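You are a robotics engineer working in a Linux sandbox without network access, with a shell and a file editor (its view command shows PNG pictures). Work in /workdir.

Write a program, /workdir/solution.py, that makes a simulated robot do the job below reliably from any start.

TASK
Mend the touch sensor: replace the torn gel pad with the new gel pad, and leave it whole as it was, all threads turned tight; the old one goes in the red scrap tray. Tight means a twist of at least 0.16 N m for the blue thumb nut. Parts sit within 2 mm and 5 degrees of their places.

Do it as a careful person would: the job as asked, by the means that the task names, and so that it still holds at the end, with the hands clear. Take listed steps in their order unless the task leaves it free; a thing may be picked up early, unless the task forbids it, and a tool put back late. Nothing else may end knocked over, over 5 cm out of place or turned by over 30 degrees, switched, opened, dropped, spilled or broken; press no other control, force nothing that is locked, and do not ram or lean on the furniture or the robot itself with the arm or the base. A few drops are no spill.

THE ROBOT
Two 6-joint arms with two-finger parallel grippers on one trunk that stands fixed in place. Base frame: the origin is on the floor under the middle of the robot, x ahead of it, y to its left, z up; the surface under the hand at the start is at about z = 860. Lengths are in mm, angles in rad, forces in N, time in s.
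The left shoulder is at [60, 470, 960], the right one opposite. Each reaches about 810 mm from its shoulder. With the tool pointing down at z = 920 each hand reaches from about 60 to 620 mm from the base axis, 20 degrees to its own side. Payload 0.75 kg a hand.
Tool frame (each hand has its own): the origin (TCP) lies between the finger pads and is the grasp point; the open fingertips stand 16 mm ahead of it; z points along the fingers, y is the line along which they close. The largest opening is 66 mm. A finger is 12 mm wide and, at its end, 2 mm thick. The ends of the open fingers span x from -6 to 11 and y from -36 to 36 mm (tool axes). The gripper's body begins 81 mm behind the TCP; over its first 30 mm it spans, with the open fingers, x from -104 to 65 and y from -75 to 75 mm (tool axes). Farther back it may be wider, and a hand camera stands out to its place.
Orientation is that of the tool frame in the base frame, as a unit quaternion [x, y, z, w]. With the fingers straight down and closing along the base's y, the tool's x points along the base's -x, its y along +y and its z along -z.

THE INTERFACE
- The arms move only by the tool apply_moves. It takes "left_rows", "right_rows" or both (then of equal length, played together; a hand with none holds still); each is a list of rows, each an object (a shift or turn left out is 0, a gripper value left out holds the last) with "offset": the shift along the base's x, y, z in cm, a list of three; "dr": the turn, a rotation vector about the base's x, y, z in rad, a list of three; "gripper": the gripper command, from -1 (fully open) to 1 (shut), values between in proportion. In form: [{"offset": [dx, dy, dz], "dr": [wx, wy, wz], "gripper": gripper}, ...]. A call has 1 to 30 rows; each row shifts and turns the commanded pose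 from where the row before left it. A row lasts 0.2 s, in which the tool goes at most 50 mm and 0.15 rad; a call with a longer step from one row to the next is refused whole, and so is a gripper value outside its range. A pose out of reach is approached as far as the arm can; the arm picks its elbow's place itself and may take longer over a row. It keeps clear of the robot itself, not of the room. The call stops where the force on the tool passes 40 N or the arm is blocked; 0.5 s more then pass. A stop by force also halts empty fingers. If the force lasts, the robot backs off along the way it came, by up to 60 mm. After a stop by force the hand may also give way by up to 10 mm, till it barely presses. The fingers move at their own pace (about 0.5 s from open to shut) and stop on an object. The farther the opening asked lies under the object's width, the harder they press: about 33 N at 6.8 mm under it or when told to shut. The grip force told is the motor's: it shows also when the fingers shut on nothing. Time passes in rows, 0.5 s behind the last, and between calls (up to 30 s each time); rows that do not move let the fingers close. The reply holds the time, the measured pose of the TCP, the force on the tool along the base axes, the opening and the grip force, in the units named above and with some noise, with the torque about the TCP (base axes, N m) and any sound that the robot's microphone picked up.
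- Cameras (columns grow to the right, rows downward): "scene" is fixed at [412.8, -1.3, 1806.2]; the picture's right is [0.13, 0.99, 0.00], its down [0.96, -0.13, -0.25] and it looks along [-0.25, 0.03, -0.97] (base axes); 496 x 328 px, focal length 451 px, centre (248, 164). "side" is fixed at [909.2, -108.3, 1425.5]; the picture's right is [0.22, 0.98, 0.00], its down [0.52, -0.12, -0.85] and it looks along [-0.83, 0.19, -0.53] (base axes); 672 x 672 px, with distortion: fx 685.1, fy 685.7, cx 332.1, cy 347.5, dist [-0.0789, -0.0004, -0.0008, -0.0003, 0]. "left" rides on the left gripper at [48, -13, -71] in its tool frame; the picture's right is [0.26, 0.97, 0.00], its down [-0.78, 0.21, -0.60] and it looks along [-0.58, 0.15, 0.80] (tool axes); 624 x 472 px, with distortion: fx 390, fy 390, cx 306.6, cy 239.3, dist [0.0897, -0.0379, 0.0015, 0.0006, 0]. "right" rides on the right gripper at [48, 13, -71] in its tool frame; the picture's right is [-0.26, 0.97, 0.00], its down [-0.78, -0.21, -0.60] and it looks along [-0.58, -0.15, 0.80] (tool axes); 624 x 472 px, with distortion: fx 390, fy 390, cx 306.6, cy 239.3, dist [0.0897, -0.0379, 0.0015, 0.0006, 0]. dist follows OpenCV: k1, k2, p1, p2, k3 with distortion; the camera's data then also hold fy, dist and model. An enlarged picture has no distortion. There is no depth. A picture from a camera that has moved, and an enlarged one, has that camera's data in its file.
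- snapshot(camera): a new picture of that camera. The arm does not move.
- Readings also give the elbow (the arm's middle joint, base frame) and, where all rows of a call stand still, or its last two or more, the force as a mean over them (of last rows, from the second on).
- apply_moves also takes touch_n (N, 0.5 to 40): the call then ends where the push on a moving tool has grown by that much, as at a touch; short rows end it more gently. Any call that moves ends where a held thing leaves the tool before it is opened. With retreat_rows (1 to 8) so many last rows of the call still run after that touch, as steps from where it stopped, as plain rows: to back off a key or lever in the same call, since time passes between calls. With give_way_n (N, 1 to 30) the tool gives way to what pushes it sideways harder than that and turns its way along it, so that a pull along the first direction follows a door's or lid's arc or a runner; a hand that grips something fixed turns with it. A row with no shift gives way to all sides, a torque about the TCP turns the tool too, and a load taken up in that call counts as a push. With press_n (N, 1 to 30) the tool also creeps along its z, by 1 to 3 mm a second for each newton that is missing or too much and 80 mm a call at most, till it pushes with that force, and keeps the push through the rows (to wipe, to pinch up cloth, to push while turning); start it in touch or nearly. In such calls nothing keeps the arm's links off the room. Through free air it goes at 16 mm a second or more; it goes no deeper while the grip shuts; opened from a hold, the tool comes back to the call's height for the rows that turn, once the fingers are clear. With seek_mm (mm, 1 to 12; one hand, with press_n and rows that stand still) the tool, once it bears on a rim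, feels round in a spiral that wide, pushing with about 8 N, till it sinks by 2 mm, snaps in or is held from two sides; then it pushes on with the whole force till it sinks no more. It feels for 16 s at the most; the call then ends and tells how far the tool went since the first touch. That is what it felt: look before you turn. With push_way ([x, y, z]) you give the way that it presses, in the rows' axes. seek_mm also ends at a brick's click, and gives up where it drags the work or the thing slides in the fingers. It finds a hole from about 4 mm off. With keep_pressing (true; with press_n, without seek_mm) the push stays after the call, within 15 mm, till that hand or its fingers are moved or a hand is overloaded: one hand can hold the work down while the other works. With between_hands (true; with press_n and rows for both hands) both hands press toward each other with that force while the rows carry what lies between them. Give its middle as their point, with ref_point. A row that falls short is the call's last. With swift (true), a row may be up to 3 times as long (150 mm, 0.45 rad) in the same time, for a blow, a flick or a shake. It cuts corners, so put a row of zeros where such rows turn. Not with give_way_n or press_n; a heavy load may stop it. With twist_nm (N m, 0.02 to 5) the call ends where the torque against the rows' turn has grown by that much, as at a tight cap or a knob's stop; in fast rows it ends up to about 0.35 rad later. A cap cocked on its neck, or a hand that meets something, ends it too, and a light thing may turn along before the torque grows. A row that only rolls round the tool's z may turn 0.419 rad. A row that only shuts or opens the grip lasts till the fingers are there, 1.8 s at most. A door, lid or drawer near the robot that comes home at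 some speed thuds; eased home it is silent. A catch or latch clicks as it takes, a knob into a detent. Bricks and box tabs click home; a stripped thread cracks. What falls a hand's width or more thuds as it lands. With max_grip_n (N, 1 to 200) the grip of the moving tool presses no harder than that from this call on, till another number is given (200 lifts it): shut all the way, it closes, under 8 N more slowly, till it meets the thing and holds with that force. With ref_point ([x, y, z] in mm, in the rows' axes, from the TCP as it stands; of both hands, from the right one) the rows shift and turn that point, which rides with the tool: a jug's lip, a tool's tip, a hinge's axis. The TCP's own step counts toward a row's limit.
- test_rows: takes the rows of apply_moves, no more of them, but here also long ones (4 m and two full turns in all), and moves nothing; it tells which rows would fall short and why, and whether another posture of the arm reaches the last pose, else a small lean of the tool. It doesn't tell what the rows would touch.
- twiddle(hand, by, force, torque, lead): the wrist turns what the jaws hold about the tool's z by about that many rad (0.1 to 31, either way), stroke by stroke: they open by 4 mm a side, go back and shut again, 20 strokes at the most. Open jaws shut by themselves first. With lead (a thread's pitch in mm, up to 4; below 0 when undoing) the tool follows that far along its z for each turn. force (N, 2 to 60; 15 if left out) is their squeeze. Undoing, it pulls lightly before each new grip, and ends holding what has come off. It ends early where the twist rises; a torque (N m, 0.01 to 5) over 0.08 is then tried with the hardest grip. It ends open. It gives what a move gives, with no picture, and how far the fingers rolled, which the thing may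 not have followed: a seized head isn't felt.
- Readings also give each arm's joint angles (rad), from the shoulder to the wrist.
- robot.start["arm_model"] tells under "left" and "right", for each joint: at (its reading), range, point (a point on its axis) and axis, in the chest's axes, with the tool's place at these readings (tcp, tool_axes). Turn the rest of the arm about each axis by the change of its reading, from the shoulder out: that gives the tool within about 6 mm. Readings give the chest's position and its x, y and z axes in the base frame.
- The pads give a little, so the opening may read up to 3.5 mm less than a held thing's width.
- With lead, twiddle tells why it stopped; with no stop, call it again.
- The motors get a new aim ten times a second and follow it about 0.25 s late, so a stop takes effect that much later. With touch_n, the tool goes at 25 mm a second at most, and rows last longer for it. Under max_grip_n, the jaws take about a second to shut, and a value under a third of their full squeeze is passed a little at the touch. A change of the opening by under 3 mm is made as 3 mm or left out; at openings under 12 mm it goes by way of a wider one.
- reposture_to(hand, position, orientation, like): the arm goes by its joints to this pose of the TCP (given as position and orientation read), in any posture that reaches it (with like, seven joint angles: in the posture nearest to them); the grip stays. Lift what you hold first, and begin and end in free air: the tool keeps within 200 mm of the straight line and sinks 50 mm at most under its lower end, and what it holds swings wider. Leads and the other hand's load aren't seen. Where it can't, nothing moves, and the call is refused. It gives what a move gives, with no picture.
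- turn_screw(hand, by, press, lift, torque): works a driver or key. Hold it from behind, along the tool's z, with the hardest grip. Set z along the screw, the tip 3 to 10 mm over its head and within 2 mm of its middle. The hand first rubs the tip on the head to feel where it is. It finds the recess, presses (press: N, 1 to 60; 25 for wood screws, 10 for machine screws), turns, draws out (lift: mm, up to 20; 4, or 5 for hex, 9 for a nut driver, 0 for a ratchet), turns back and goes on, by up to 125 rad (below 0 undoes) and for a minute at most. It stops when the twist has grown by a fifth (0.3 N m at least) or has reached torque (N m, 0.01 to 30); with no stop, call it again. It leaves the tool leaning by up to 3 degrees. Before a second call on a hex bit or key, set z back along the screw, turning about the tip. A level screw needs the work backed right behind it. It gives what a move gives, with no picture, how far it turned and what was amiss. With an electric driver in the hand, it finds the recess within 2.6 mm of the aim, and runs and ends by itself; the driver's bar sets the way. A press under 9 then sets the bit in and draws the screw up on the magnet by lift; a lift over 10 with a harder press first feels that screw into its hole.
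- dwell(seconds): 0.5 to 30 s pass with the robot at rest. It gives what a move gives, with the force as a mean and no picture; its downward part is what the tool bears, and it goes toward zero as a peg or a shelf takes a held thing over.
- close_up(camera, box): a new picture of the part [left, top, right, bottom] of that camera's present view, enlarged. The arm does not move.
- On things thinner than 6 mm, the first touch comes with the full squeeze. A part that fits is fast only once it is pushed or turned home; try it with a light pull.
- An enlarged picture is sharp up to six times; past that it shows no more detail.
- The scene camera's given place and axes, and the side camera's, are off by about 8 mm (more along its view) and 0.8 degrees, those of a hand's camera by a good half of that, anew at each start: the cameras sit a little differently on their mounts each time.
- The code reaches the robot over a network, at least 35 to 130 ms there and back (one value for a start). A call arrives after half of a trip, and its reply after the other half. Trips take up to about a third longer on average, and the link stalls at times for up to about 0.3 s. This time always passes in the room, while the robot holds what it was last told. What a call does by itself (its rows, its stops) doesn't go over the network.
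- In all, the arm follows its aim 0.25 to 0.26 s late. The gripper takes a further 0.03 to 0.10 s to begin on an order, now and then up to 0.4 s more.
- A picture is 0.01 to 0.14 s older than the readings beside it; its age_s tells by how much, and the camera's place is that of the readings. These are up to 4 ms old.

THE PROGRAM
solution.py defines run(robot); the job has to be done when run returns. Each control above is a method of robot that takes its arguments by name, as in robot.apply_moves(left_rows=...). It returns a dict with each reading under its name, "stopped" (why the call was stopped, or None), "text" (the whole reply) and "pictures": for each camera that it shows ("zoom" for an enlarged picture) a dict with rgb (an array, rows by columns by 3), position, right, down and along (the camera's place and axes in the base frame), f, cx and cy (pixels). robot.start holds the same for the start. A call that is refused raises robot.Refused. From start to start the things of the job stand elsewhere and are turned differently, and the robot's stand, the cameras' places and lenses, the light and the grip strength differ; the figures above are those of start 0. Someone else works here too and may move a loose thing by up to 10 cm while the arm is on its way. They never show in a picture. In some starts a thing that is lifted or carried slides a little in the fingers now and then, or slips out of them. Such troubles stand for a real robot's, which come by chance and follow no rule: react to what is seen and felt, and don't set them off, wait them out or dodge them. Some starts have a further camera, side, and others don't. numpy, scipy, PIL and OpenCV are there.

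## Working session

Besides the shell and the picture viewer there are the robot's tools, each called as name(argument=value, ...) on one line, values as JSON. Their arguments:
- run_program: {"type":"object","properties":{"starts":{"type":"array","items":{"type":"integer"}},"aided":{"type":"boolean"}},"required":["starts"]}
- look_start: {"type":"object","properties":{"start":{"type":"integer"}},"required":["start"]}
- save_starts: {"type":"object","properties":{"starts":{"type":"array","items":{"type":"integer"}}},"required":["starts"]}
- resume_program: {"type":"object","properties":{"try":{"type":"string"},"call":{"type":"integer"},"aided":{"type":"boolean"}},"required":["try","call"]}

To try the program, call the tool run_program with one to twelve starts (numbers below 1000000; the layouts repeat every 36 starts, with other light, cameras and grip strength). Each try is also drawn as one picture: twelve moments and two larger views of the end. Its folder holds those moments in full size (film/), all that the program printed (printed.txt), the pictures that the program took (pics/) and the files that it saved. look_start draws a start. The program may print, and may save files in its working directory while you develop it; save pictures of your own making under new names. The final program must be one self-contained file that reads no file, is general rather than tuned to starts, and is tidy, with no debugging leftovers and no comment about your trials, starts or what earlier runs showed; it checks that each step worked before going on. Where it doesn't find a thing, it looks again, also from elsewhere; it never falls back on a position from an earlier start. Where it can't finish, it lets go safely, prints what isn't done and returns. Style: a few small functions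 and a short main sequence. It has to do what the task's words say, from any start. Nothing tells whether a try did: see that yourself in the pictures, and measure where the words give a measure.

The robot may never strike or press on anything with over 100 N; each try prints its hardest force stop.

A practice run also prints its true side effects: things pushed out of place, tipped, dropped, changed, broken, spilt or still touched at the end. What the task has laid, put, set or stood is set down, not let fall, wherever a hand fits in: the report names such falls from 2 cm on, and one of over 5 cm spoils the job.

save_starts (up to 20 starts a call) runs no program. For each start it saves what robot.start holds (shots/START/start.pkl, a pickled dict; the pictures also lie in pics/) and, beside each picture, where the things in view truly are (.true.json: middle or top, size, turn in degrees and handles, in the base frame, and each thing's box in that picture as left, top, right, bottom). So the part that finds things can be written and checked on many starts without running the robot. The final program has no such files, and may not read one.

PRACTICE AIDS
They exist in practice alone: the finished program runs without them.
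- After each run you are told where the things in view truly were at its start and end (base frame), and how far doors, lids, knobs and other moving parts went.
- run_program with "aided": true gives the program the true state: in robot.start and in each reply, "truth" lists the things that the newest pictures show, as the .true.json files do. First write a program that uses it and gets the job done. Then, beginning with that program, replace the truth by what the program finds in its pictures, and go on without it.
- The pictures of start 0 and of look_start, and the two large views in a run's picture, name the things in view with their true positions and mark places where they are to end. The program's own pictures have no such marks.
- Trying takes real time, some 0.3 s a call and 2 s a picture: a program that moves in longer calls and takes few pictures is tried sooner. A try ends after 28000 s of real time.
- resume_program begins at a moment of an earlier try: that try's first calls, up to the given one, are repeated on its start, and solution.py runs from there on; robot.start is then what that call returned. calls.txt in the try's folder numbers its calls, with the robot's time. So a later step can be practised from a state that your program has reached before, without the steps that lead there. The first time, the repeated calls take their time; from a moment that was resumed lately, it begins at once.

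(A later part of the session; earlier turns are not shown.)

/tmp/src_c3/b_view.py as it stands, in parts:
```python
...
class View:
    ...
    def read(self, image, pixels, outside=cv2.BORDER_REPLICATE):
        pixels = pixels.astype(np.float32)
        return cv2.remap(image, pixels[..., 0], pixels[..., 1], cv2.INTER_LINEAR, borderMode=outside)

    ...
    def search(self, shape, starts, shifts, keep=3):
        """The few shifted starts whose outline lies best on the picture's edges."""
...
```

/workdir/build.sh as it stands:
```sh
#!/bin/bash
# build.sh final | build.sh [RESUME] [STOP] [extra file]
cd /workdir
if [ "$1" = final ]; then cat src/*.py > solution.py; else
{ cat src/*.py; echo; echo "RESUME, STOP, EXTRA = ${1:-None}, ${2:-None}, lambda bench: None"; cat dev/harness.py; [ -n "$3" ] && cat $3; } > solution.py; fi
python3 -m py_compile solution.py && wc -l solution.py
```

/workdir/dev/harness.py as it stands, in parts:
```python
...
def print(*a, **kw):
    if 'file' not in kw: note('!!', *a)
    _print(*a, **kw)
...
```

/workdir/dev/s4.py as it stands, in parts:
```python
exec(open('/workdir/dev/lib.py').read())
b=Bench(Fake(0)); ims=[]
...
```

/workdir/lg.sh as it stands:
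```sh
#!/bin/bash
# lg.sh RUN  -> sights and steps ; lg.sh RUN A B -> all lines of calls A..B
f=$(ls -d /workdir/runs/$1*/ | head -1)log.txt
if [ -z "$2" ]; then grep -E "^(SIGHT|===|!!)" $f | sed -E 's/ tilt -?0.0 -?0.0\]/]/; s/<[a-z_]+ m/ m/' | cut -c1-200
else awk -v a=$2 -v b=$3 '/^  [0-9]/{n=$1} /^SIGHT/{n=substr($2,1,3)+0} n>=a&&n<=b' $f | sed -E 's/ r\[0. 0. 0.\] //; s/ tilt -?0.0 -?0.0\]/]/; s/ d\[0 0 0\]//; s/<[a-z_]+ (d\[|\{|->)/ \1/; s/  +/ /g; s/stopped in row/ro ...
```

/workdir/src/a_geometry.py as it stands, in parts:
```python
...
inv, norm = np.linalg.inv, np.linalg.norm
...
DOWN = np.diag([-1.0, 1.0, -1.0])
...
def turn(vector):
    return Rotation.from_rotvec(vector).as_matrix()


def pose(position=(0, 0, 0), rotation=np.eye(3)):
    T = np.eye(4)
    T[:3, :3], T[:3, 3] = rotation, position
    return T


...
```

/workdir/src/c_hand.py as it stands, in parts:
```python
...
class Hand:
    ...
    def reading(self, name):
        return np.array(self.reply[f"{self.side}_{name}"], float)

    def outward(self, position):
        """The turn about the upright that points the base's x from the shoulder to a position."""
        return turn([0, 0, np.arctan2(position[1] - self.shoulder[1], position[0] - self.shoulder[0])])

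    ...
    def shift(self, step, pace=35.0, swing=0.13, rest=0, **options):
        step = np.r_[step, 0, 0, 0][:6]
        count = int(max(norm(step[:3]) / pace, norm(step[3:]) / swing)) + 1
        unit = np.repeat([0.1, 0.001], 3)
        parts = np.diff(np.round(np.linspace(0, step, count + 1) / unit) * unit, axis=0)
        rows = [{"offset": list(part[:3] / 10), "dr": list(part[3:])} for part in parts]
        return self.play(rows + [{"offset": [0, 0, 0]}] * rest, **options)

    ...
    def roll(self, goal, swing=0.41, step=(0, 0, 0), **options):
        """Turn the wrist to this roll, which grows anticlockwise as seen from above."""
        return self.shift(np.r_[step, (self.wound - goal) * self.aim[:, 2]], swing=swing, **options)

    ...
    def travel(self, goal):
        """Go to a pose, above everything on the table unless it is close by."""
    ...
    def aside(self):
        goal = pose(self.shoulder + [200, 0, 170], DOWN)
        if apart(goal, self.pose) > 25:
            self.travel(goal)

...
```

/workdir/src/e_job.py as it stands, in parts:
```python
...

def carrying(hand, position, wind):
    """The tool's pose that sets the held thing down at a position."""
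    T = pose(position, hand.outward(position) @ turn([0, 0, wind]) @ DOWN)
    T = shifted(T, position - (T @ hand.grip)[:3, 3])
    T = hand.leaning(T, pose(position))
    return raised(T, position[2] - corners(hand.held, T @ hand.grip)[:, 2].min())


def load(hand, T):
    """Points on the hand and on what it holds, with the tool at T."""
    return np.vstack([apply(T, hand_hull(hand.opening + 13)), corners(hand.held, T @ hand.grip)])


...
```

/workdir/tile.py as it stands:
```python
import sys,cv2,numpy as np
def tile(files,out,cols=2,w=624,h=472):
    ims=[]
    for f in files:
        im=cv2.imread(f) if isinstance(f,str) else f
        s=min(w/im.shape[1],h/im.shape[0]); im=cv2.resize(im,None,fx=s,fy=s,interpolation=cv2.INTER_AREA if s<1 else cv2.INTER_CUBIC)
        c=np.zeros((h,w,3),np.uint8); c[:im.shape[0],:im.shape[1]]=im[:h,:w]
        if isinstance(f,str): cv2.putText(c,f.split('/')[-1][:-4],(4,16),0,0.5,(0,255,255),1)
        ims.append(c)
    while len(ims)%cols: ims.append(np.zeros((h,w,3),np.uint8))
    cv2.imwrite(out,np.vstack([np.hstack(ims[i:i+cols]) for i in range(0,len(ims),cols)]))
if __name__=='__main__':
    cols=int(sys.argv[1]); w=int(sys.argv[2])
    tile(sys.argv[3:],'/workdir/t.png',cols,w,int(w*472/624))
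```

```bash
cd /workdir; python3 - <<'E'
import re,pickle,glob,sys
exec(open('/workdir/dev/lib.py').read())
L=open('/workdir/runs/019_start0/log.txt').read().split('\n'); n=0
for l in L:
    m=re.match(r'SIGHT (\d+)_nut',l)
    if m:
        k=pickle.load(open(f'/workdir/runs/019_start0/{m[1]}_nut.pkl','rb')); print(f" [{m[1]} m{k['fits'][-1]['match']:.2f}",(inv(k['tool'])@k['fits'][-1]['T'])[:3,3],end=']')
    elif 'shut_on<regrip' in l or 'roll<stroke' in l or re.search(r' l regrip',l):
        p=re.search(r'p\[([^]]*)\] z\[([^]]*)\]',l); print(' C' if 'shut_on' in l else ' S' if 'stroke' in l else ' m',re.sub(' +',' ',p[1]).strip(),end='') if not('stroke' in l and 'stroke' in L[L.index(l)+1]) else None
    elif l.startswith('!! nut'): print()
E
```

```text
 [407 m1.00 [ 1.7  0.5 19.9]] m 309.9 21.8 81.8 [409 m0.98 [ 1.6  0.5 20.8]] m 308.8 21.8 82.1 [411 m0.97 [ 1.5 -0.8 21.1]] C 308.7 22.3 81.6 S 304.9 23. 82.5
 [418 m0.97 [-0.8  1.  22.1]] m 305.9 23.3 80.8 [420 m0.98 [ 0.8 -0.1 20.6]] C 305.6 23.6 80.9 S 304.1 24.4 81.2
 [427 m1.00 [-1.   1.1 22.3]] m 304.7 24.9 79.6 [429 m0.98 [ 0.8  0.6 20.2]] m 304.3 24.7 80.1 [431 m0.98 [ 0.6  0.2 20.6]] C 303.9 24.9 80.1 S 302.5 26.5 81.1
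 [438 m0.98 [-1.4 -0.5 22. ]] m 299.8 27.4 79.9 [440 m0.97 [ 1.1 -2.2 21.2]] C 300.7 27.9 79.7 S 299.7 28.1 80.2
 [463 m0.95 [-0.8 -2.  12.6]] m 335. 107.2 75.9 [465 m0.96 [ 1.7 -3.9 14.9]] m 337.1 106.8 81.2 [467 m0.95 [ 1.3 -1.7 20.5]] C 338.3 107.8 81.6 S 340.2 108.2 82.3
 [474 m0.96 [-3.5 -2.4 24.8]] m 339.9 107.4 81.8 [476 m0.98 [-0.6 -1.6 21.4]] C 340.9 108.5 81.2 S 340.9 110.7 81.7
 [483 m0.96 [-2.7 -1.5 22.3]] m 338.7 110.1 80.4 [485 m0.96 [-0.6 -2.3 21.2]] m 339.1 112.3 80.7 [487 m0.96 [ 1.4 -1.8 21.2]] C 340.4 113. 80.8 S 338.1 114.9 81.1
 [494 m0.98 [-1.6  1.4 22.1]] m 338.4 115.8 78.5 [496 m0.97 [ 0.6 -0.1 20.1]] C 338.3 115.8 78.4 S 336.9 117.8 78.9
 [520 m0.98 [-3.1 -3.3 13.7]] m 298.3 39.5 72.5 [522 m0.96 [ 0.3 -3.1 14.4]] m 302.3 43.7 74.8 [524 m0.94 [ 4.9 -0.1 17. ]] m 302.6 41.1 81.7 [526 m0.95 [ 2.4  0.5 24. ]] m 300.7 40.1 81.7 C 301.4 39.3 81.8 S 298.5 40.5 82.3
 [553 m0.97 [ 0.7 -3.3 16.6]] m 334.6 120.1 74.7 [555 m0.97 [ 1.9 -3.1 17. ]] m 335. 119.8 78.2 [557 m0.97 [ 1.8 -2.6 20.2]] C 337. 121.2 78.4 S 333.9 120.4 79.4
 [582 m0.95 [ 0.4 -0.5 15.1]] m 297.5 44.4 73.9 [584 m0.94 [ 1.2 -0.9 16.5]] m 296.3 46.4 74.9 [586 m0.93 [ 3.1 -2.3 17.5]] m 297.3 44.4 81.7 [588 m0.94 [ 1.3 -1.2 24.6]] m 296.3 43.8 82.1 C 298.1 43.7 82.3 S 294. 43. 83.1
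 [617 m0.95 [ 1.1 -0.6 14.8]] m 331.5 124.3 73.5 [619 m0.96 [ 2.5 -1.2 16.1]] m 330.7 125.4 75.3 [621 m0.98 [ 3.7 -2.1 18. ]] m 331.7 123.7 79.2 [623 m0.97 [ 2.2 -1.1 22. ]] C 332.3 123.9 80. S 330. 122.7 80.4
 [650 m0.96 [-4.2 -2.3 15. ]] m 294.5 46.6 72.4 [652 m0.95 [ 0.8  0.5 15.5]] m 294.4 49.2 75.9 [654 m0.92 [ 3.3  0.1 19. ]] m 293.8 50.1 76. [656 m0.94 [ 4.4 -0.6 19.2]] m 292.4 48. 80.6 C 293. 48.1 81. S 289. 46.7 81.1
 [684 m0.98 [-3.8 -3.5 15.4]] m 327.9 126.2 73.7 [686 m0.92 [ 0.4 -1.1 16.6]] m 326.9 127.7 75.7 [688 m0.99 [ 1.8 -1.9 18.8]] C 327.9 128.9 75.7 S 322.1 129.6 76.5
 [716 m0.97 [-2.9 -2.  15.5]] m 287.1 51.5 72.2 [718 m0.98 [-0.2 -0.9 15.8]] m 288.4 54.7 74.1 [720 m0.98 [ 3.2 -0.3 17.4]] m 287.6 56.7 74.3 [722 m0.95 [ 5.1 -1.6 17.7]] m 288. 54.1 80.7 C 287.8 53.8 81.8 S 286. 54.2 82.3
 [750 m0.92 [ 0.  -2.3 16.2]] m 318.5 132.8 73.3 [752 m0.92 [ 0.2 -2.3 17. ]] m 317.1 135. 75. [754 m0.93 [ 2.2 -3.6 18.7]] m 318.7 134.9 77.3 [756 m0.94 [ 2.1 -2.2 21.4]] C 320.4 135.4 78.9 S 318.5 136.4 78.7
 [784 m0.98 [-2.2 -1.3 15.8]] m 282.6 56. 72.5 [786 m0.97 [ 0.  -1.  16.1]] m 283.9 58.9 72.6 [788 m0.97 [ 3.1 -0.1 16.5]] m 282.7 60.9 74.4 [790 m0.91 [ 5.1 -1.6 18. ]] m 283.4 58.4 80. C 283.5 58.2 81. S 281.9 58. 81.8
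 [818 m0.92 [-2.2 -2.2 16.6]] m 315.3 138.1 74. [820 m0.94 [ 1.1 -0.5 18. ]] m 314.8 139.3 75.2 [822 m0.95 [ 2.5 -1.3 19.3]] m 313.9 140.2 75.5 [824 m0.95 [ 3.5 -1.9 19.4]] m 313.9 139.8 76.9 C 315.2 139.9 77.8 S 313.2 140.4 77.8
 [852 m0.96 [-14.6 -12.7  14.4]] m 270.7 54.7 73.8 [854 m0.96 [-14.9 -11.9  15.5]] m 293. 75.6 77.1 [856 m0.95 [ 9.   6.3 21.6]] m 292.9 76.4 77.5 [858 m0.95 [ 9.6  6.3 21.9]] m 286.2 72.4 77.9 C 286.1 72.4 78.1 S 283.5 72.4 79.
 [887 m0.98 [-0.5 -3.1 16.8]] m 309.6 152.5 73.5 [889 m0.94 [ 0.9 -3.  17.5]] m 309.8 154.5 74.2 [891 m0.94 [ 3.1 -2.8 18.1]] m 311. 153.1 77.4 [893 m0.95 [ 1.5 -1.8 21.5]] C 312.2 153.8 78.2 S 310.1 154.6 79.
```

```bash
cd /workdir; cat dev/e6.py | cut -c1-220; (cat runs/009_start0/printed.txt; cat runs/009_start0/log.txt) 2>/dev/null | grep -A1 " tw\|^tw" | head -24 | cut -c1-260; grep twiddle runs/009_start0/calls.txt | head -4; ./lg.sh 019 832 853 150
```

```text
def run(robot):
    L=Hand(robot,'left'); R=Hand(robot,'right'); R.move(pose([300,-400,1100],DOWN))
    b=thing(robot.start,'sensor body')[0]; S=level(b['centre'][:2]+[TABLE],np.radians(b['yaw']))
    L.move(above(S,0,150)); S=sight(L,WHOLE,S,24,np.radians([-6,-3,0,3,6]),tilt=.1)
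    L.move(above(S,0,130)); S=sight(L,WHOLE,S)
    for x in(-STUD,):
        L.move(above(S,x,110)); note(L.settle(above(S,x,105))); S=sight(L,WHOLE,S); state(L)
        L.jaws(34)
        L.move(above(S,x,90),8); note(L.settle(above(S,x,90))); state(L)
        L.move(above(S,x,78),4); note(L.settle(above(S,x,78))); state(L); keep(L,L.view(),'around'); side(robot,apply(S,[x,0,80]),'around',40)
        for k in range(8):
            L.reply=robot.twiddle(hand='left',by=-6.3,force=20,torque=0.5,lead=-1.0); state(L,'tw'); note(extra(L.reply)); side(robot,apply(S,[x,0,80]),'tw',40)
            if L.reading('finger_force')>5: break
        keep(L,L.view(),'after')
        L.shift([0,0,40]); state(L); keep(L,L.view(),'up');  side(robot,apply(S,[x,0,90]),'up',40)
tw t 77.3 p [343.   99.1 952.7] tilt [-0.39  0.4 ] f [ 1.8 -4.3  1.3] tq [0.11 0.11 0.07] w 34.0 gf 0.1 q6 2.35 
fingers rolled: -6.301 | strokes: 6
--
tw t 108.5 p [342.   99.9 952.6] tilt [-0.43  0.97] f [ 0.7 -1.4  1.9] tq [0.13 0.1  0.01] w 32.0 gf 0.0 q6 2.36 
fingers rolled: -6.301 | strokes: 3
--
tw t 140.5 p [341.9 100.2 953.7] tilt [-0.43  0.98] f [ 0.4  0.5 -0.8] tq [ 0.02  0.09 -0.02] w 32.0 gf 0.1 q6 2.36 
fingers rolled: -6.301 | strokes: 3
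--
tw t 178.6 p [341.8  99.2 953.7] tilt [-0.48  1.22] f [ 0.5 -1.2  0.7] tq [0.09 0.11 0.07] w 52.0 gf 0.1 q6 2.36 
fingers rolled: -6.301 | strokes: 3
--
tw t 227.9 p [341.9 100.4 955.2] tilt [-0.48  1.26] f [ 0.9 -1.7  1.3] tq [ 0.1   0.11 -0.01] w 32.0 gf 0.0 q6 2.5 
fingers rolled: -6.301 | strokes: 5
--
tw t 259.2 p [341.9 100.  958.3] tilt [-0.89  1.84] f [ 1.4 -1.5  1.2] tq [0.1  0.08 0.  ] w 32.0 gf 0.1 q6 2.5 
fingers rolled: -6.301 | strokes: 3
--
tw t 327.1 p [341.4  99.  965.2] tilt [-0.7   1.82] f [ 1.2 -2.8  1. ] tq [0.13 0.09 0.01] w 32.2 gf 0.1 q6 2.49 
fingers rolled: -6.301 | strokes: 6
--
tw t 395.1 p [341.6  98.5 965.1] tilt [-1.09  2.02] f [ 1.6 -2.8  1.3] tq [ 0.12  0.08 -0.02] w 65.5 gf 0.1 q6 2.63 
fingers rolled: -3.438 | strokes: 3
27 77.3 s twiddle
29 108.5 s twiddle
31 140.5 s twiddle
33 178.6 s twiddle
 832 t947 l roll<stroke d[0. 0. 0.] r[ 0.7 0.6 -15.2] -> p[313. 140.9 78.1] z[0.2 3.7] q1.21 f[-3.2 3.3 -2.5] tz0.03 w21.0 g33.1 
 833 t949 l roll<stroke d[0. 0. 0.] r[ 0.7 0.6 -15. ] -> p[313.2 140.4 77.8] z[0.3 3.9] q0.95 f[-2.6 3.6 -2.7] tz0.05 w20.8 g33.2 
!! nut1 turns 0.53 z941 yaw154 bez930/0 s[293.0, 98.0] tz -0.01 0.00 0.00 0.03 0.03 0.05 -> 0.29 z940 yaw59 bez930/0 s[290.0, 100.0]
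 835 t950 l jaws<open_up<visit{'max_grip_n': 200} -> p[313.8 138.5 79.7] z[0.3 3.5] q0.94 f[-0.9 0.8 -0.6] tz-0.01 w33.8 g0.1 
 836 t951 l open_up<visit<EXTRA d[ 1.7 -0.6 35. ] -> p[315.3 136.8 108.6] z[-0.3 4.4] q0.94 f[ 0.7 -0.4 -2.4] tz0.00 w33.8 g0.1 
 837 t952 l jaws<open_up -> p[315.1 136.8 109.7] z[-0.3 4.4] q0.94 f[ 0.2 -0.7 -2. ] tz-0.03 w65.8 g0.0 
 838 t953 l jaws<reach_round -> p[315.2 136.8 110. ] z[-0.2 4.4] q0.94 f[-0.3 -0.7 -2.6] tz0.00 w65.8 g0.1 
 839 t954 l move<rise d[ 0. 0. 21.] r[2.1 2.9 0.2] -> p[315.2 137.7 140.4] z[-1.9 5.6] q0.93 f[-3. 4.4 -2.2] tz0.00 w65.8 g0.0 
 840 t956 l move<travel d[-43.7 -27.2 -7.9] r[ -1.4 -1.9 -27.7] -> p[274.1 108.7 126.6] z[1.3 4.6] q0.59 f[ 2.9 -6.1 1.7] tz0.03 w65.8 g0.0 
SIGHT 841_sensor look_over<reach_round<visit m [0.77] [294.6 98.9 -2.3 yaw 65.2] moved [1. 0.1 0.2] skew [-3.6 -0.2 0. ]
 truth sensor bo [290.0, 100.0, 900.0] -112.0 0; gel pad [290.0, 101.0, 923.0] -112.0 0; bezel [291.0, 101.0, 930.0] -111.0 0; blue thum [306.0, 140.0
 842 t957 l move<travel d[ 2.5 -48.8 -1.6] r[-0.4 0.2 3. ] -> p[276.1 62.2 130.9] z[1.6 3.6] q0.67 f[-1.8 5.8 -2. ] tz-0.01 w65.8 g0.2 
 843 t958 l move<travel d[ 0.5 -2.3 -32. ] -> p[277. 59.2 103.7] z[1.8 3.4] q0.68 f[ 0.5 -1. 2.2] tz0.00 w65.8 g0.0 
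SIGHT 844_sensor reach_round<visit<EXTRA m [0.72] [296.5 98.6 -1.6 yaw 65.2] moved [ 1.9 -0.3 0.7] skew [-3.7 -0.1 0. ]
 truth sensor bo [290.0, 100.0, 900.0] -112.0 0; gel pad [290.0, 101.0, 923.0] -112.0 0; bezel [291.0, 101.0, 930.0] -111.0 0; blue thum [306.0, 140.0
 845 t960 l jaws<reach_round -> p[276.7 59.1 102.6] z[1.5 3.3] q0.68 f[-0.7 1.4 0.3] tz0.01 w34.8 g0.1 
 846 t960 l glide<reach_round d[ 1.2 0.3 -12.5] -> p[276.6 58.9 90.3] z[1.5 3.4] q0.68 f[ 0.5 -1. 2.4] tz0.00 w34.8 g0.0 
 847 t961 l glide<reach_round d[ 1.3 0.5 -6.3] -> p[277.1 57.7 83.3] z[1.6 3.4] q0.68 f[ 0.5 -0.8 1.5] tz0.01 w34.8 g0.0 
 848 t962 l glide<reach_round d[ 0.9 1.3 -4. ] -> p[277.6 59.3 78.4] z[1.5 3.5] q0.68 f[ 0. -1.2 1.8] tz-0.02 w34.8 g0.1 
 849 t963 l reach_round<visit<EXTRA d[0. 0. 2.] -> p[277.9 59.6 78. ] z[1.5 3.5] q0.68 f[-0.5 0.9 0.7] tz0.01 w34.8 g0.1 
 850 t964 l jaws<regrip -> p[277.9 59.6 77.9] z[1.4 3.6] q0.68 f[-0.1 -0.2 -0.4] tz0.02 w34.8 g0.2 
 851 t965 l roll<regrip d[0. 0. 0.] r[ -5.6 -3.4 105.3] -> p[264.2 48.6 71.1] z[1.3 0.9] q2.49 f[ 2. -15.4 -0.3] tz-0.19 w34.8 g0.1 
SIGHT 852_nut regrip<visit<EXTRA m [0.96] [277.4 60.5 72.1 yaw 65.2] moved [-1.1 0.9 -0.5] skew [-3.6 -0.1 0. ]
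 truth sensor bo [290.0, 102.0, 900.0] -112.0 0; gel pad [290.0, 102.0, 923.0] -112.0 0; bezel [291.0, 103.0, 930.0] -111.0 0; blue thum [306.0, 142.0
 853 t966 l regrip<visit<EXTRA d[11.2 10.3 4.8] -> p[270.7 54.7 73.8] z[1.5 0.9] q2.47 f[ -0.3 -11.8 -1.2] tz-0.06 w34.8 g0.1 
```

```bash
cd /workdir; cat > dev/x_lag.py <<'E'
def EXTRA(bench):
    hand = bench.hands[0]; bench.hands[1].aside(); hand.travel(pose([320, 60, 1080], hand.outward([320, 60]) @ turn([0, 0, .6]) @ DOWN))
    cmd = hand.reading('position').copy(); out = []
    def do(tag, step=(0, 0, 0), pace=8, roll=None, swing=.41):
        nonlocal cmd
        if roll is None: hand.shift(step, pace)
        else:
            for r in np.atleast_1d(roll): hand.roll(r, swing, step=np.array(step) / np.size(roll))
        cmd = cmd + step; e = hand.outward(cmd).T @ (hand.reading('position') - cmd); out.append(f"{tag}{e}".replace('  ', ' '))
    do('r.6>2.5', roll=2.5); do('r-2.5', roll=-2.5); do('r2.5', roll=2.5); do('r.6', roll=.6); do('r-2.5', roll=-2.5); do('r.6', roll=.6); out.append('\n')
    do('dn20', (0, 0, -20)); do('dn4', (0, 0, -4)); do('up2', (0, 0, 2)); do('r2.5', roll=2.5); do('r-2.5', roll=-2.5); do('r2.5', roll=2.5); out.append('\n')
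    do('up20', (0, 0, 20)); do('wig.3', roll=[2.2, 2.5]); do('wig.3', roll=[2.2, 2.5]); do('dn20', (0, 0, -20)); do('wig.3', roll=[2.2, 2.5]); do('wig.8', roll=[1.7, 2.5]); do('r.6', roll=.6); out.append('\n')
    do('dn20', (0, 0, -20)); do('slow r2.5', roll=2.5, swing=.12); do('r.6', roll=.6); do('up20+r2.5', (0, 0, 20), roll=2.5); do('r-2.5', roll=-2.5); do('dn6+r2.5', (0, 0, -6), roll=2.5); out.append('\n')
    for k in range(4): do('dn3', (0, 0, -3))
    for k in range(6): do('up3', (0, 0, 3))
    print(' '.join(out))
plan = lambda bench: []
E
./build.sh None None dev/x_lag.py
```

```text
1096 solution.py
```

run_program(starts=[0,4])

```text
start 0: the program ran to its end; ended at 49 s after 30 calls; force stops 0; side effects: none; picture: runs/020_start0/film.png
truly, at the start (base frame, mm): sensor body middle [323.0, 59.0, 900.0], turned -112.0 degrees; gel pad middle [405.0, 241.0, 873.0], turned -85.0 degrees; bezel middle [323.0, 59.0, 930.0], turned -112.0 degrees; blue thumb nut middle [338.0, 99.0, 940.0], turned -112.0 degrees; blue thumb nut middle [307.0, 19.0, 940.0], turned -112.0 degrees; torn gel pad middle [323.0, 59.0, 923.0], turned -112.0 degrees; red scrap tray top [298.0, -195.0, 864.0], turned -63.0 degrees; scrap tray middle [298.0, -195.0, 873.0], turned -63.0 degrees; ink pad middle [540.0, 240.0, 866.0], turned -94.0 degrees; kitchen scale tare button middle [507.0, -142.0, 879.0], slid to -0.0 (shut 0.0, open 2.0); rubber stamp middle [540.0, 100.0, 899.0], turned -82.0 degrees; stapler arm middle [551.0, 430.0, 901.0], turned to -0.0 degrees (shut 0.0, open 9.0); stapler middle [550.0, 430.0, 876.0], turned -15.0 degrees; kitchen scale middle [595.0, -90.0, 869.0], turned -92.0 degrees; mug middle [700.0, 280.0, 907.0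], turned 110.0 degrees; pen pot middle [695.0, 110.0, 909.0], turned -90.0 degrees
truly, at the end (base frame, mm): sensor body middle [323.0, 59.0, 900.0], turned -112.0 degrees; gel pad middle [405.0, 241.0, 873.0], turned -85.0 degrees; bezel middle [323.0, 59.0, 930.0], turned -112.0 degrees; blue thumb nut middle [338.0, 99.0, 940.0], turned -112.0 degrees; blue thumb nut middle [307.0, 19.0, 940.0], turned -112.0 degrees; torn gel pad middle [323.0, 59.0, 923.0], turned -112.0 degrees; red scrap tray top [298.0, -195.0, 864.0], turned -63.0 degrees; rubber stamp middle [540.0, 100.0, 899.0], turned -82.0 degrees; scrap tray middle [298.0, -195.0, 873.0], turned -63.0 degrees; kitchen scale tare button middle [507.0, -142.0, 879.0], slid to -0.0 (shut 0.0, open 2.0); spray head middle [493.0, -686.0, 988.0], turned -90.0 degrees; ink pad middle [540.0, 240.0, 866.0], turned -94.0 degrees; kitchen scale middle [595.0, -90.0, 869.0], turned -92.0 degrees; spray bottle middle [493.0, -700.0, 959.0], turned -90.0 degrees; pen pot middle [695.0, 110.0, 909.0], turned -90.0 degrees
truly, parts that move: kitchen scale tare button slides from 0 (shut) to 2 (open) mm: -0 at the start, -0 to -0 on the way, -0 at the end; stapler arm turns from 0 (shut) to 9 (open) degrees: -0 at the start, -0 to -0 on the way, -0 at the end
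The sensor is mended.
ng=swing, **options)
           ~~~~~~~~~~^^^^^^^^^^^^^^^^^^^^^^^^^^^^^^^^^^^^^^^^^^^^^^^^^^^^^^^^^^^^^^^^^^^^^^^^^^^
  File "solution.py", line 386, in shift
    return self.play(rows + [{"offset": [0, 0, 0]}] * rest, **options)
           ~~~~~~~~~^^^^^^^^^^^^^^^^^^^^^^^^^^^^^^^^^^^^^^^^^^^^^^^^^^
  File "solution.py", line 368, in play
    self.reply = self.robot.apply_moves(**{self.side + "_rows": rows[i:i + 30]}, **options)
                 ~~~~~~~~~~~~~~~~~~~~~~^^^^^^^^^^^^^^^^^^^^^^^^^^^^^^^^^^^^^^^^^^^^^^^^^^^^
  File "solution.py", line 996, in call
    r = getattr(self._r, name)(**kw); self.count += 1; self.truth = r.get('truth')
           ~~~~~~~~~~~~^^
Refused: row 1 steps farther than a row can; nothing moved

start 4: the program ran to its end; ended at 50 s after 30 calls; force stops 0; side effects: none; picture: runs/020_start4/film.png
truly, at the start (base frame, mm): sensor body middle [406.0, 113.0, 900.0], turned -88.0 degrees; gel pad middle [281.0, 81.0, 873.0], turned -156.0 degrees; bezel middle [406.0, 113.0, 930.0], turned -88.0 degrees; blue thumb nut middle [404.0, 156.0, 940.0], turned -88.0 degrees; blue thumb nut middle [408.0, 70.0, 940.0], turned -88.0 degrees; torn gel pad middle [406.0, 113.0, 923.0], turned -88.0 degrees; red scrap tray top [344.0, -126.0, 864.0], turned -87.0 degrees; scrap tray middle [344.0, -126.0, 873.0], turned -87.0 degrees; kitchen scale tare button middle [507.0, -142.0, 879.0], slid to -0.0 (shut 0.0, open 2.0); rubber stamp middle [540.0, 100.0, 899.0], turned -82.0 degrees; ink pad middle [540.0, 240.0, 866.0], turned -94.0 degrees; kitchen scale middle [595.0, -90.0, 869.0], turned -92.0 degrees; stapler arm middle [551.0, 430.0, 901.0], turned to -0.0 degrees (shut 0.0, open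 9.0); stapler middle [550.0, 430.0, 876.0], turned -15.0 degrees; pen pot middle [695.0, 110.0, 909.0], turned -90.0 degrees
truly, at the end (base frame, mm): sensor body middle [406.0, 113.0, 900.0], turned -88.0 degrees; gel pad middle [281.0, 81.0, 873.0], turned -156.0 degrees; bezel middle [406.0, 113.0, 930.0], turned -88.0 degrees; blue thumb nut middle [404.0, 156.0, 940.0], turned -88.0 degrees; blue thumb nut middle [408.0, 70.0, 940.0], turned -88.0 degrees; torn gel pad middle [406.0, 113.0, 923.0], turned -88.0 degrees; red scrap tray top [344.0, -126.0, 864.0], turned -87.0 degrees; scrap tray middle [344.0, -126.0, 873.0], turned -87.0 degrees; rubber stamp middle [540.0, 100.0, 899.0], turned -82.0 degrees; spray trigger middle [493.0, -662.0, 1060.0], turned to -0.0 degrees (shut 0.0, open 17.0); kitchen scale tare button middle [507.0, -142.0, 879.0], slid to -0.0 (shut 0.0, open 2.0); spray head middle [493.0, -686.0, 988.0], turned -90.0 degrees; ink pad middle [540.0, 240.0, 866.0], turned -94.0 degrees; kitchen scale middle [595.0, -90.0, 869.0], turned -92.0 degrees; spray bottle middle [493.0, -700.0, 959.0], turned -90.0 degrees; pen pot middle [695.0, 110.0, 909.0], turned -90.0 degrees
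truly, parts that move: kitchen scale tare button slides from 0 (shut) to 2 (open) mm: -0 at the start, -0 to -0 on the way, -0 at the end; stapler arm turns from 0 (shut) to 9 (open) degrees: -0 at the start, -0 to -0 on the way, -0 at the end; spray trigger turns from 0 (shut) to 17 (open) degrees: -0 at the start, -0 to -0 on the way, -0 at the end
The sensor is mended.
ng=swing, **options)
           ~~~~~~~~~~^^^^^^^^^^^^^^^^^^^^^^^^^^^^^^^^^^^^^^^^^^^^^^^^^^^^^^^^^^^^^^^^^^^^^^^^^^^
  File "solution.py", line 386, in shift
    return self.play(rows + [{"offset": [0, 0, 0]}] * rest, **options)
           ~~~~~~~~~^^^^^^^^^^^^^^^^^^^^^^^^^^^^^^^^^^^^^^^^^^^^^^^^^^
  File "solution.py", line 368, in play
    self.reply = self.robot.apply_moves(**{self.side + "_rows": rows[i:i + 30]}, **options)
                 ~~~~~~~~~~~~~~~~~~~~~~^^^^^^^^^^^^^^^^^^^^^^^^^^^^^^^^^^^^^^^^^^^^^^^^^^^^
  File "solution.py", line 996, in call
    r = getattr(self._r, name)(**kw); self.count += 1; self.truth = r.get('truth')
           ~~~~~~~~~~~~^^
Refused: row 1 steps farther than a row can; nothing moved
```

```bash
cd /workdir; ls; cat src/a_geometry.py src/b_view.py
```

```text
__pycache__
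build.sh
dev
lg.sh
m_scene0.png
m_scene1.png
m_scene2.png
mont.py
pics
reach.py
runs
shots
solution.py
src
start0
summ.py
t.png
tile.py
"""Replace the touch sensor's torn gel pad: open the sensor, scrap the old pad, fit the new one, close it tight."""
from contextlib import suppress

import cv2
import numpy as np
from scipy.spatial.transform import Rotation

inv, norm = np.linalg.inv, np.linalg.norm
TABLE = 860.0
TIP = 16.0
DOWN = np.diag([-1.0, 1.0, -1.0])
MATCH = 0.5
PITCH, THREAD, ROLL, TIGHT = 1.0, 6.0, 2.52, 0.24


class Mishap(Exception):
    """A step did not work out and may be tried again."""


# ---------------------------------------------------------------- geometry

def turn(vector):
    return Rotation.from_rotvec(vector).as_matrix()


def pose(position=(0, 0, 0), rotation=np.eye(3)):
    T = np.eye(4)
    T[:3, :3], T[:3, 3] = rotation, position
    return T


def level(position=(0, 0, 0), yaw=0.0):
    return pose(position, turn([0, 0, yaw]))


def yaw_of(T):
    return np.arctan2(T[1, 0], T[0, 0])


def apply(T, points):
    return np.asarray(points, float) @ T[:3, :3].T + T[:3, 3]


def shifted(T, step):
    """T moved by a shift and, if six numbers are given, turned about its own origin."""
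    return pose(T[:3, 3] + step[:3], turn(step[3:]) @ T[:3, :3] if len(step) > 3 else T[:3, :3])


def raised(T, height):
    return shifted(T, [0, 0, height])


def step_to(goal, T):
    return np.r_[goal[:3, 3] - T[:3, 3], Rotation.from_matrix(goal[:3, :3] @ T[:3, :3].T).as_rotvec()]


def apart(A, B):
    return norm(A[:2, 3] - B[:2, 3])


def tool_at(T, height, yaw=0.0):
    """The tool pointing down on a frame, with its fingertips this high over the origin."""
    return T @ level((0, 0, height + TIP), yaw) @ pose(rotation=DOWN)


def grid(*axes):
    return np.stack(np.meshgrid(*axes), -1).reshape(-1, len(axes))


def spread(reach, pitch):
    run = np.arange(-reach, reach + 0.01, pitch)
    return grid(run, run, [0.0])


# ---------------------------------------------------------------- shapes

def box(length, width, radius=0.0):
    angle = np.linspace(0, np.pi / 2, 4 if radius else 1)
    corner = np.c_[length / 2 - radius + radius * np.cos(angle), width / 2 - radius + radius * np.sin(angle)]
    return np.vstack([corner, (corner * [-1, 1])[::-1], -corner, (corner * [1, -1])[::-1]])


def disc(diameter, x=0.0):
    angle = np.arange(24) * np.pi / 12
    return np.c_[x + diameter / 2 * np.cos(angle), diameter / 2 * np.sin(angle)]


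class Prism:
    """A convex outline between two heights; `shown` names its top, bottom and upright edges that can be seen."""

    def __init__(self, outline, bottom, top, shown="tbu", solid=True):
        self.outline, self.bottom, self.top, self.shown, self.solid = outline, bottom, top, shown, solid
        sides = np.roll(outline, -1, 0) - outline
        self.run = np.r_[0, np.cumsum(norm(sides, axis=1))]
        self.way = np.c_[sides / norm(sides, axis=1)[:, None], np.zeros(len(sides))]
        self.normal = np.vstack([np.cross(self.way, [0, 0, 1]), [0, 0, 1], [0, 0, -1]])
        self.offset = np.r_[(self.normal[:-2, :2] * outline).sum(1), top, -bottom]
        self.corners = np.vstack([np.c_[outline, np.full(len(outline), z)] for z in (bottom, top)])

    def moved(self, x, y, z):
        return Prism(self.outline + [x, y], self.bottom + z, self.top + z, self.shown, self.solid)

    def edges(self, eye, gap):
        """Rows of point and direction along the edges that face the eye."""
        facing = (self.normal @ eye > self.offset)[:-2]
        run = np.arange(gap / 2, self.run[-1], gap)
        side = np.searchsorted(self.run, run) - 1
        ring = np.c_[self.corners[side] + self.way[side] * (run - self.run[side])[:, None], self.way[side]]
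        rows = [np.zeros((0, 6))]
        if "t" in self.shown:
            rows.append(ring + [0, 0, self.top - self.bottom, 0, 0, 0])
        if "b" in self.shown:
            rows.append(ring[facing[side]])
        if "u" in self.shown:
            for x, y in self.outline[facing != np.roll(facing, 1)]:
                rows += [[x, y, z, 0, 0, 1] for z in np.arange(self.bottom + gap / 2, self.top, gap)]
        return np.vstack(rows)

    def depth(self, points, margin):
        return (self.offset + margin - points @ self.normal.T).min(1).clip(min=0).sum()

    def hides(self, eye, points):
        rate = (points - eye) @ self.normal.T + 1e-9
        cut = (self.offset - 0.2 - self.normal @ eye) / rate
        return self.solid & (np.where(rate < 0, cut, 0).max(1) < np.where(rate > 0, cut, 1).min(1).clip(max=1))


class Finger:
    """One finger's outline in the tool frame, as the hand's camera sees it."""
    solid = True

    def __init__(self, side, opening):
        tip = np.array([[-1.2, 0, TIP], [8.6, 0, TIP], [8.6, 2.07, TIP], [-1.2, 2.07, TIP]])
        root = tip + 45 * np.array([[-0.37, 0.104, -1], [0.204, 0.104, -1], [0.204, 0.438, -1], [-0.37, 0.438, -1]])
        self.corners = (np.vstack([tip, root]) + [0, opening / 2, 0]) * [1, side, 1]

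    def edges(self, eye, gap):
        rows = []
        for a, b, part in ((0, 1, 0.9), (0, 4, 0.8), (2, 6, 0.55)):
            length = norm(self.corners[b] - self.corners[a])
            way = (self.corners[b] - self.corners[a]) / length
            rows += [np.r_[self.corners[a] + way * run, way] for run in np.arange(1.2, part * length, gap)]
        return np.array(rows)

    def hides(self, eye, points):
        return np.zeros(len(points), bool)


def fingers(opening):
    return [Finger(-1, opening), Finger(1, opening)]


def hand_hull(opening):
    """Points on the outside of the fingers, the camera and the gripper's body, in the tool frame."""
    jaws = [[x, side * (opening / 2 + 2 + 0.44 * h), TIP - h]
            for h in range(0, 91, 15) for x in (-2 - 0.37 * h, 0, 9 + 0.2 * h) for side in (-1, 1)]
    camera = [[x, y, z] for x, z in ((32, -56), (55, -68), (80, -82)) for y in (-36, -12, 12, 36)]
    return np.vstack([jaws, camera, grid(np.linspace(-104, 65, 7), np.linspace(-75, 75, 6), [-81])])


STUD = 43.0
STUDS = {x: [Prism(disc(6, x), 64.8, 80.3, "u"), Prism(disc(4, x), 80.3, 81.3, "t")] for x in (-STUD, STUD)}
BODY = [Prism(box(123.5, 83.3), 0, 17.9, "t"), Prism(box(49.4, 43.7, 1.7), 19.9, 56.1),
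        Prism(box(37, 31.1), 50, 56.1, "t", False), *[Prism(disc(11, x), 20, 64.8, "tu") for x in STUDS],
        *STUDS[-STUD], *STUDS[STUD]]
NUT = [Prism(disc(21.8), 4.3, 13), Prism(disc(6.4), 0, 13, "t", False)]
BEZEL = [Prism(box(110.2, 43.9, 12), -0.2, 7.5), Prism(box(27.6, 21.6), 0, 8.1, "t", False),
         *[Prism(disc(7.4, x), 0, 8, "t", False) for x in STUDS]]
PAD = [Prism(box(36.1, 30.1), 1.7, 15.7), Prism(box(25.5, 19.9, 2), 15.7, 25.4, "tu")]
TRAY = [Prism(box(110, 85, 8), 0, 26, "t"), Prism(box(104, 79, 5), 4, 26, "t", False)]

# Lowest and highest hue, saturation and value; the hue is OpenCV's, plus 20 so that red does not wrap.
GREEN, BLUE, RED = ((80, 100, 35), (115, 255, 255)), ((122, 155, 45), (135, 255, 255)), ((12, 115, 60), (24, 255, 255))
PALE_BLUE, GREY, WOOD = ((120, 55, 60), (134, 175, 255)), ((0, 0, 45), (180, 70, 255)), ((28, 50, 60), (45, 255, 255))


# ---------------------------------------------------------------- seeing

def camera_place(picture):
    axes = np.array([picture["right"], picture["down"], picture["along"]]).T
    return pose(picture["position"], Rotation.from_matrix(axes).as_matrix())


def coloured(rgb, colour):
    hsv = cv2.cvtColor(rgb, cv2.COLOR_RGB2HSV)
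    hsv[..., 0] = (hsv[..., 0] + 20) % 180
    return cv2.inRange(hsv, *colour) // 255


class View:
    """A picture, with the pose of the camera that took it."""

    def __init__(self, picture, place):
        self.rgb, self.place = picture["rgb"], place
        self.focal = np.array([picture["f"], picture.get("fy", picture["f"])])
        self.centre = np.array([picture["cx"], picture["cy"]]) - 0.5
        self.distortion = np.array(picture.get("dist", np.zeros(5)), float)
        self.tone = cv2.GaussianBlur(np.log(self.rgb.astype(np.float32) + 15), (0, 0), 0.7)
        self.free = np.ones(self.rgb.shape[:2], np.uint8)

    def project(self, points):
        local = apply(inv(self.place), points)
        x, y = np.moveaxis(local[..., :2] / local[..., 2:].clip(min=5), -1, 0)
        k1, k2, p1, p2, k3 = self.distortion
        r = np.minimum(x * x + y * y, 1.5)
        gain = 1 + k1 * r + k2 * r ** 2 + k3 * r ** 3
        bent = [x * gain + 2 * p1 * x * y + p2 * (r + 2 * x * x), y * gain + p1 * (r + 2 * y * y) + 2 * p2 * x * y]
        return np.stack(bent, -1) * self.focal + self.centre

    def on_plane(self, pixels, z):
        flat = (np.asarray(pixels, float) - self.centre) / self.focal
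        flat = cv2.undistortPoints(flat.reshape(-1, 1, 2), np.eye(3), self.distortion).reshape(-1, 2)
        rays = np.c_[flat, np.ones(len(flat))] @ self.place[:3, :3].T
        return self.place[:3, 3] + rays * (z - self.place[2, 3]) / rays[:, 2:].clip(max=-0.01)

    def read(self, image, pixels, outside=cv2.BORDER_REPLICATE):
        pixels = pixels.astype(np.float32)
        return cv2.remap(image, pixels[..., 0], pixels[..., 1], cv2.INTER_LINEAR, borderMode=outside)

    def region(self, points):
        hull = cv2.convexHull(self.project(points).clip(-9999, 9999).astype(np.int32))
        return cv2.fillConvexPoly(np.zeros_like(self.free), hull, 1)

    def cover(self, shape, T, margin=3):
        """Leave out of later fits what this shape hides; through its holes the view stays free."""
        hidden = np.zeros_like(self.free)
        for part in shape:
            corners = apply(T, part.corners)
            if part.solid:
                hidden |= self.region(corners)
            else:
                hidden &= 1 - np.minimum(*map(self.region, np.split(corners, 2)))
        self.free &= 1 - cv2.dilate(hidden, np.ones((2 * margin + 1,) * 2))

    def patches(self, colour, size, z):
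        """Level poses of the patches of this colour and about this size at height z, the likeliest first."""
        smooth = cv2.medianBlur(self.rgb, 3)
        mask, wood, found = coloured(smooth, colour) * self.free, coloured(smooth, WOOD), []
        for contour in cv2.findContours(mask, cv2.RETR_EXTERNAL, cv2.CHAIN_APPROX_NONE)[0]:
            if len(contour) > 12:
                middle, sides, angle = cv2.minAreaRect(self.on_plane(contour[:, 0], z)[:, :2].astype(np.float32))
                T = level((*middle, z), np.radians(angle + 90 * (sides[1] > sides[0])))
                misfit = abs(np.log((np.sort(sides)[::-1] + 1) / size)).max()
                on_wood = self.read(wood, self.project(apply(T, np.c_[disc(size[0] + 45), np.zeros(24)]))[None]).mean()
                if misfit < 0.55 and on_wood > 0.3 and middle[0] < 600:
                    found.append((misfit - on_wood, T))
        return [T for _, T in sorted(found, key=lambda item: item[0])]

    def outline(self, shape, T, gap):
        """The shape's edge points in its own frame, their pixels, the normals there, and which are in sight."""
        eye = apply(inv(T), self.place[:3, 3])
        rows = np.vstack([part.edges(eye, gap) for part in shape])
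        rows = rows[~np.any([part.hides(eye, rows[:, :3]) for part in shape], 0)]
        pixels = self.project(apply(T, rows[:, :3]))
        way = self.project(apply(T, rows[:, :3] + 0.1 * rows[:, 3:])) - pixels
        normals = way[:, ::-1] * [-1, 1] / (norm(way, axis=1)[:, None] + 1e-9)
        return rows[:, :3], pixels, normals, self.read(self.free, pixels[None], cv2.BORDER_CONSTANT)[0] > 0

    def edge_near(self, pixels, normals, span):
        """Offset and strength of the best edge within span pixels along each normal."""
        run = np.arange(-span - 1, span + 1.1, 0.5)
        line, along = pixels[:, None] + normals[:, None] * run[:, None], normals[:, None, ::-1] * [1, -1]
        profile = np.mean([self.read(self.tone, line + k * along) for k in (-1.5, 0, 1.5)], 0)
        rise = norm(profile[:, 2:] - profile[:, :-2], axis=2)
        before, at, after, run = rise[:, :-2], rise[:, 1:-1], rise[:, 2:], run[2:-2]
        score = (at >= np.maximum(before, after)) * np.minimum(at, 0.12 + 0.2 * at) * np.exp(-0.8 * (run / span) ** 2)
        best = np.arange(len(pixels)), score.argmax(1)
        fine = 0.25 * (before - after)[best] / np.minimum((before - 2 * at + after)[best], -1e-6)
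        return run[best[1]] + fine.clip(-0.5, 0.5), at[best] * (score[best] > 0)

    def search(self, shape, starts, shifts, keep=3):
        """The few shifted starts whose outline lies best on the picture's edges."""
        soft = cv2.GaussianBlur(self.tone, (0, 0), 1.5)
        found = []
        for start in starts:
            points, _, normals, _ = self.outline(shape, start, 3.0)
            pixels = self.project(apply(start, points) + shifts[:, None])
            contrast = norm(self.read(soft, pixels + 3 * normals) - self.read(soft, pixels - 3 * normals), axis=2)
            score = np.where(self.read(self.free, pixels, cv2.BORDER_CONSTANT), contrast.clip(max=0.5), 0.15).mean(1)
            found += [(score[i], shifted(start, shifts[i])) for i in np.argsort(-score)[:keep]]
        return [T for _, T in sorted(found, key=lambda item: -item[0])[:keep]]

    def fit(self, shape, start, doubt, spans):
        """Pull the outline onto the picture's edges; gives the pose and the share of the outline that matches."""
        change, prior = np.zeros(6), np.diag(1 / np.square(doubt))
        for span in spans:
            T = shifted(start, change)
            points, pixels, normals, seen = self.outline(shape, T, 1.2)
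            if seen.sum() < 20:
                return T, 0.0
            points, pixels, normals = points[seen], pixels[seen], normals[seen]
            offset, strength = self.edge_near(pixels, normals, span)
            trust = ((strength - 0.03) / 0.08).clip(0, 1)
            slope = np.stack([((self.project(apply(shifted(T, d), points)) - pixels) * normals).sum(1) / d.sum()
                              for d in np.diag([0.01] * 3 + [1e-4] * 3)], 1)
            for width in np.geomspace(span, max(span / 5, 0.6), 6):
                weight = trust / (1 + (offset / width) ** 2) ** 2 / (2 * width) ** 2
                step = np.linalg.solve(slope.T @ (slope * weight[:, None]) + prior,
                                       slope.T @ (weight * offset) - prior @ change)
                change, offset = change + step, offset - slope @ step
        return shifted(start, change), np.sum((abs(offset) < 1) & (trust > 0.3)) / max(len(points), 50 + 0.1 * len(seen))

    def locate(self, shape, starts, shifts, doubt, spans=(5, 3, 2)):
        fits = [self.fit(shape, start, doubt, spans) for start in self.search(shape, starts, shifts) + starts[:1]]
        return max(fits, key=lambda fit: fit[1])
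```

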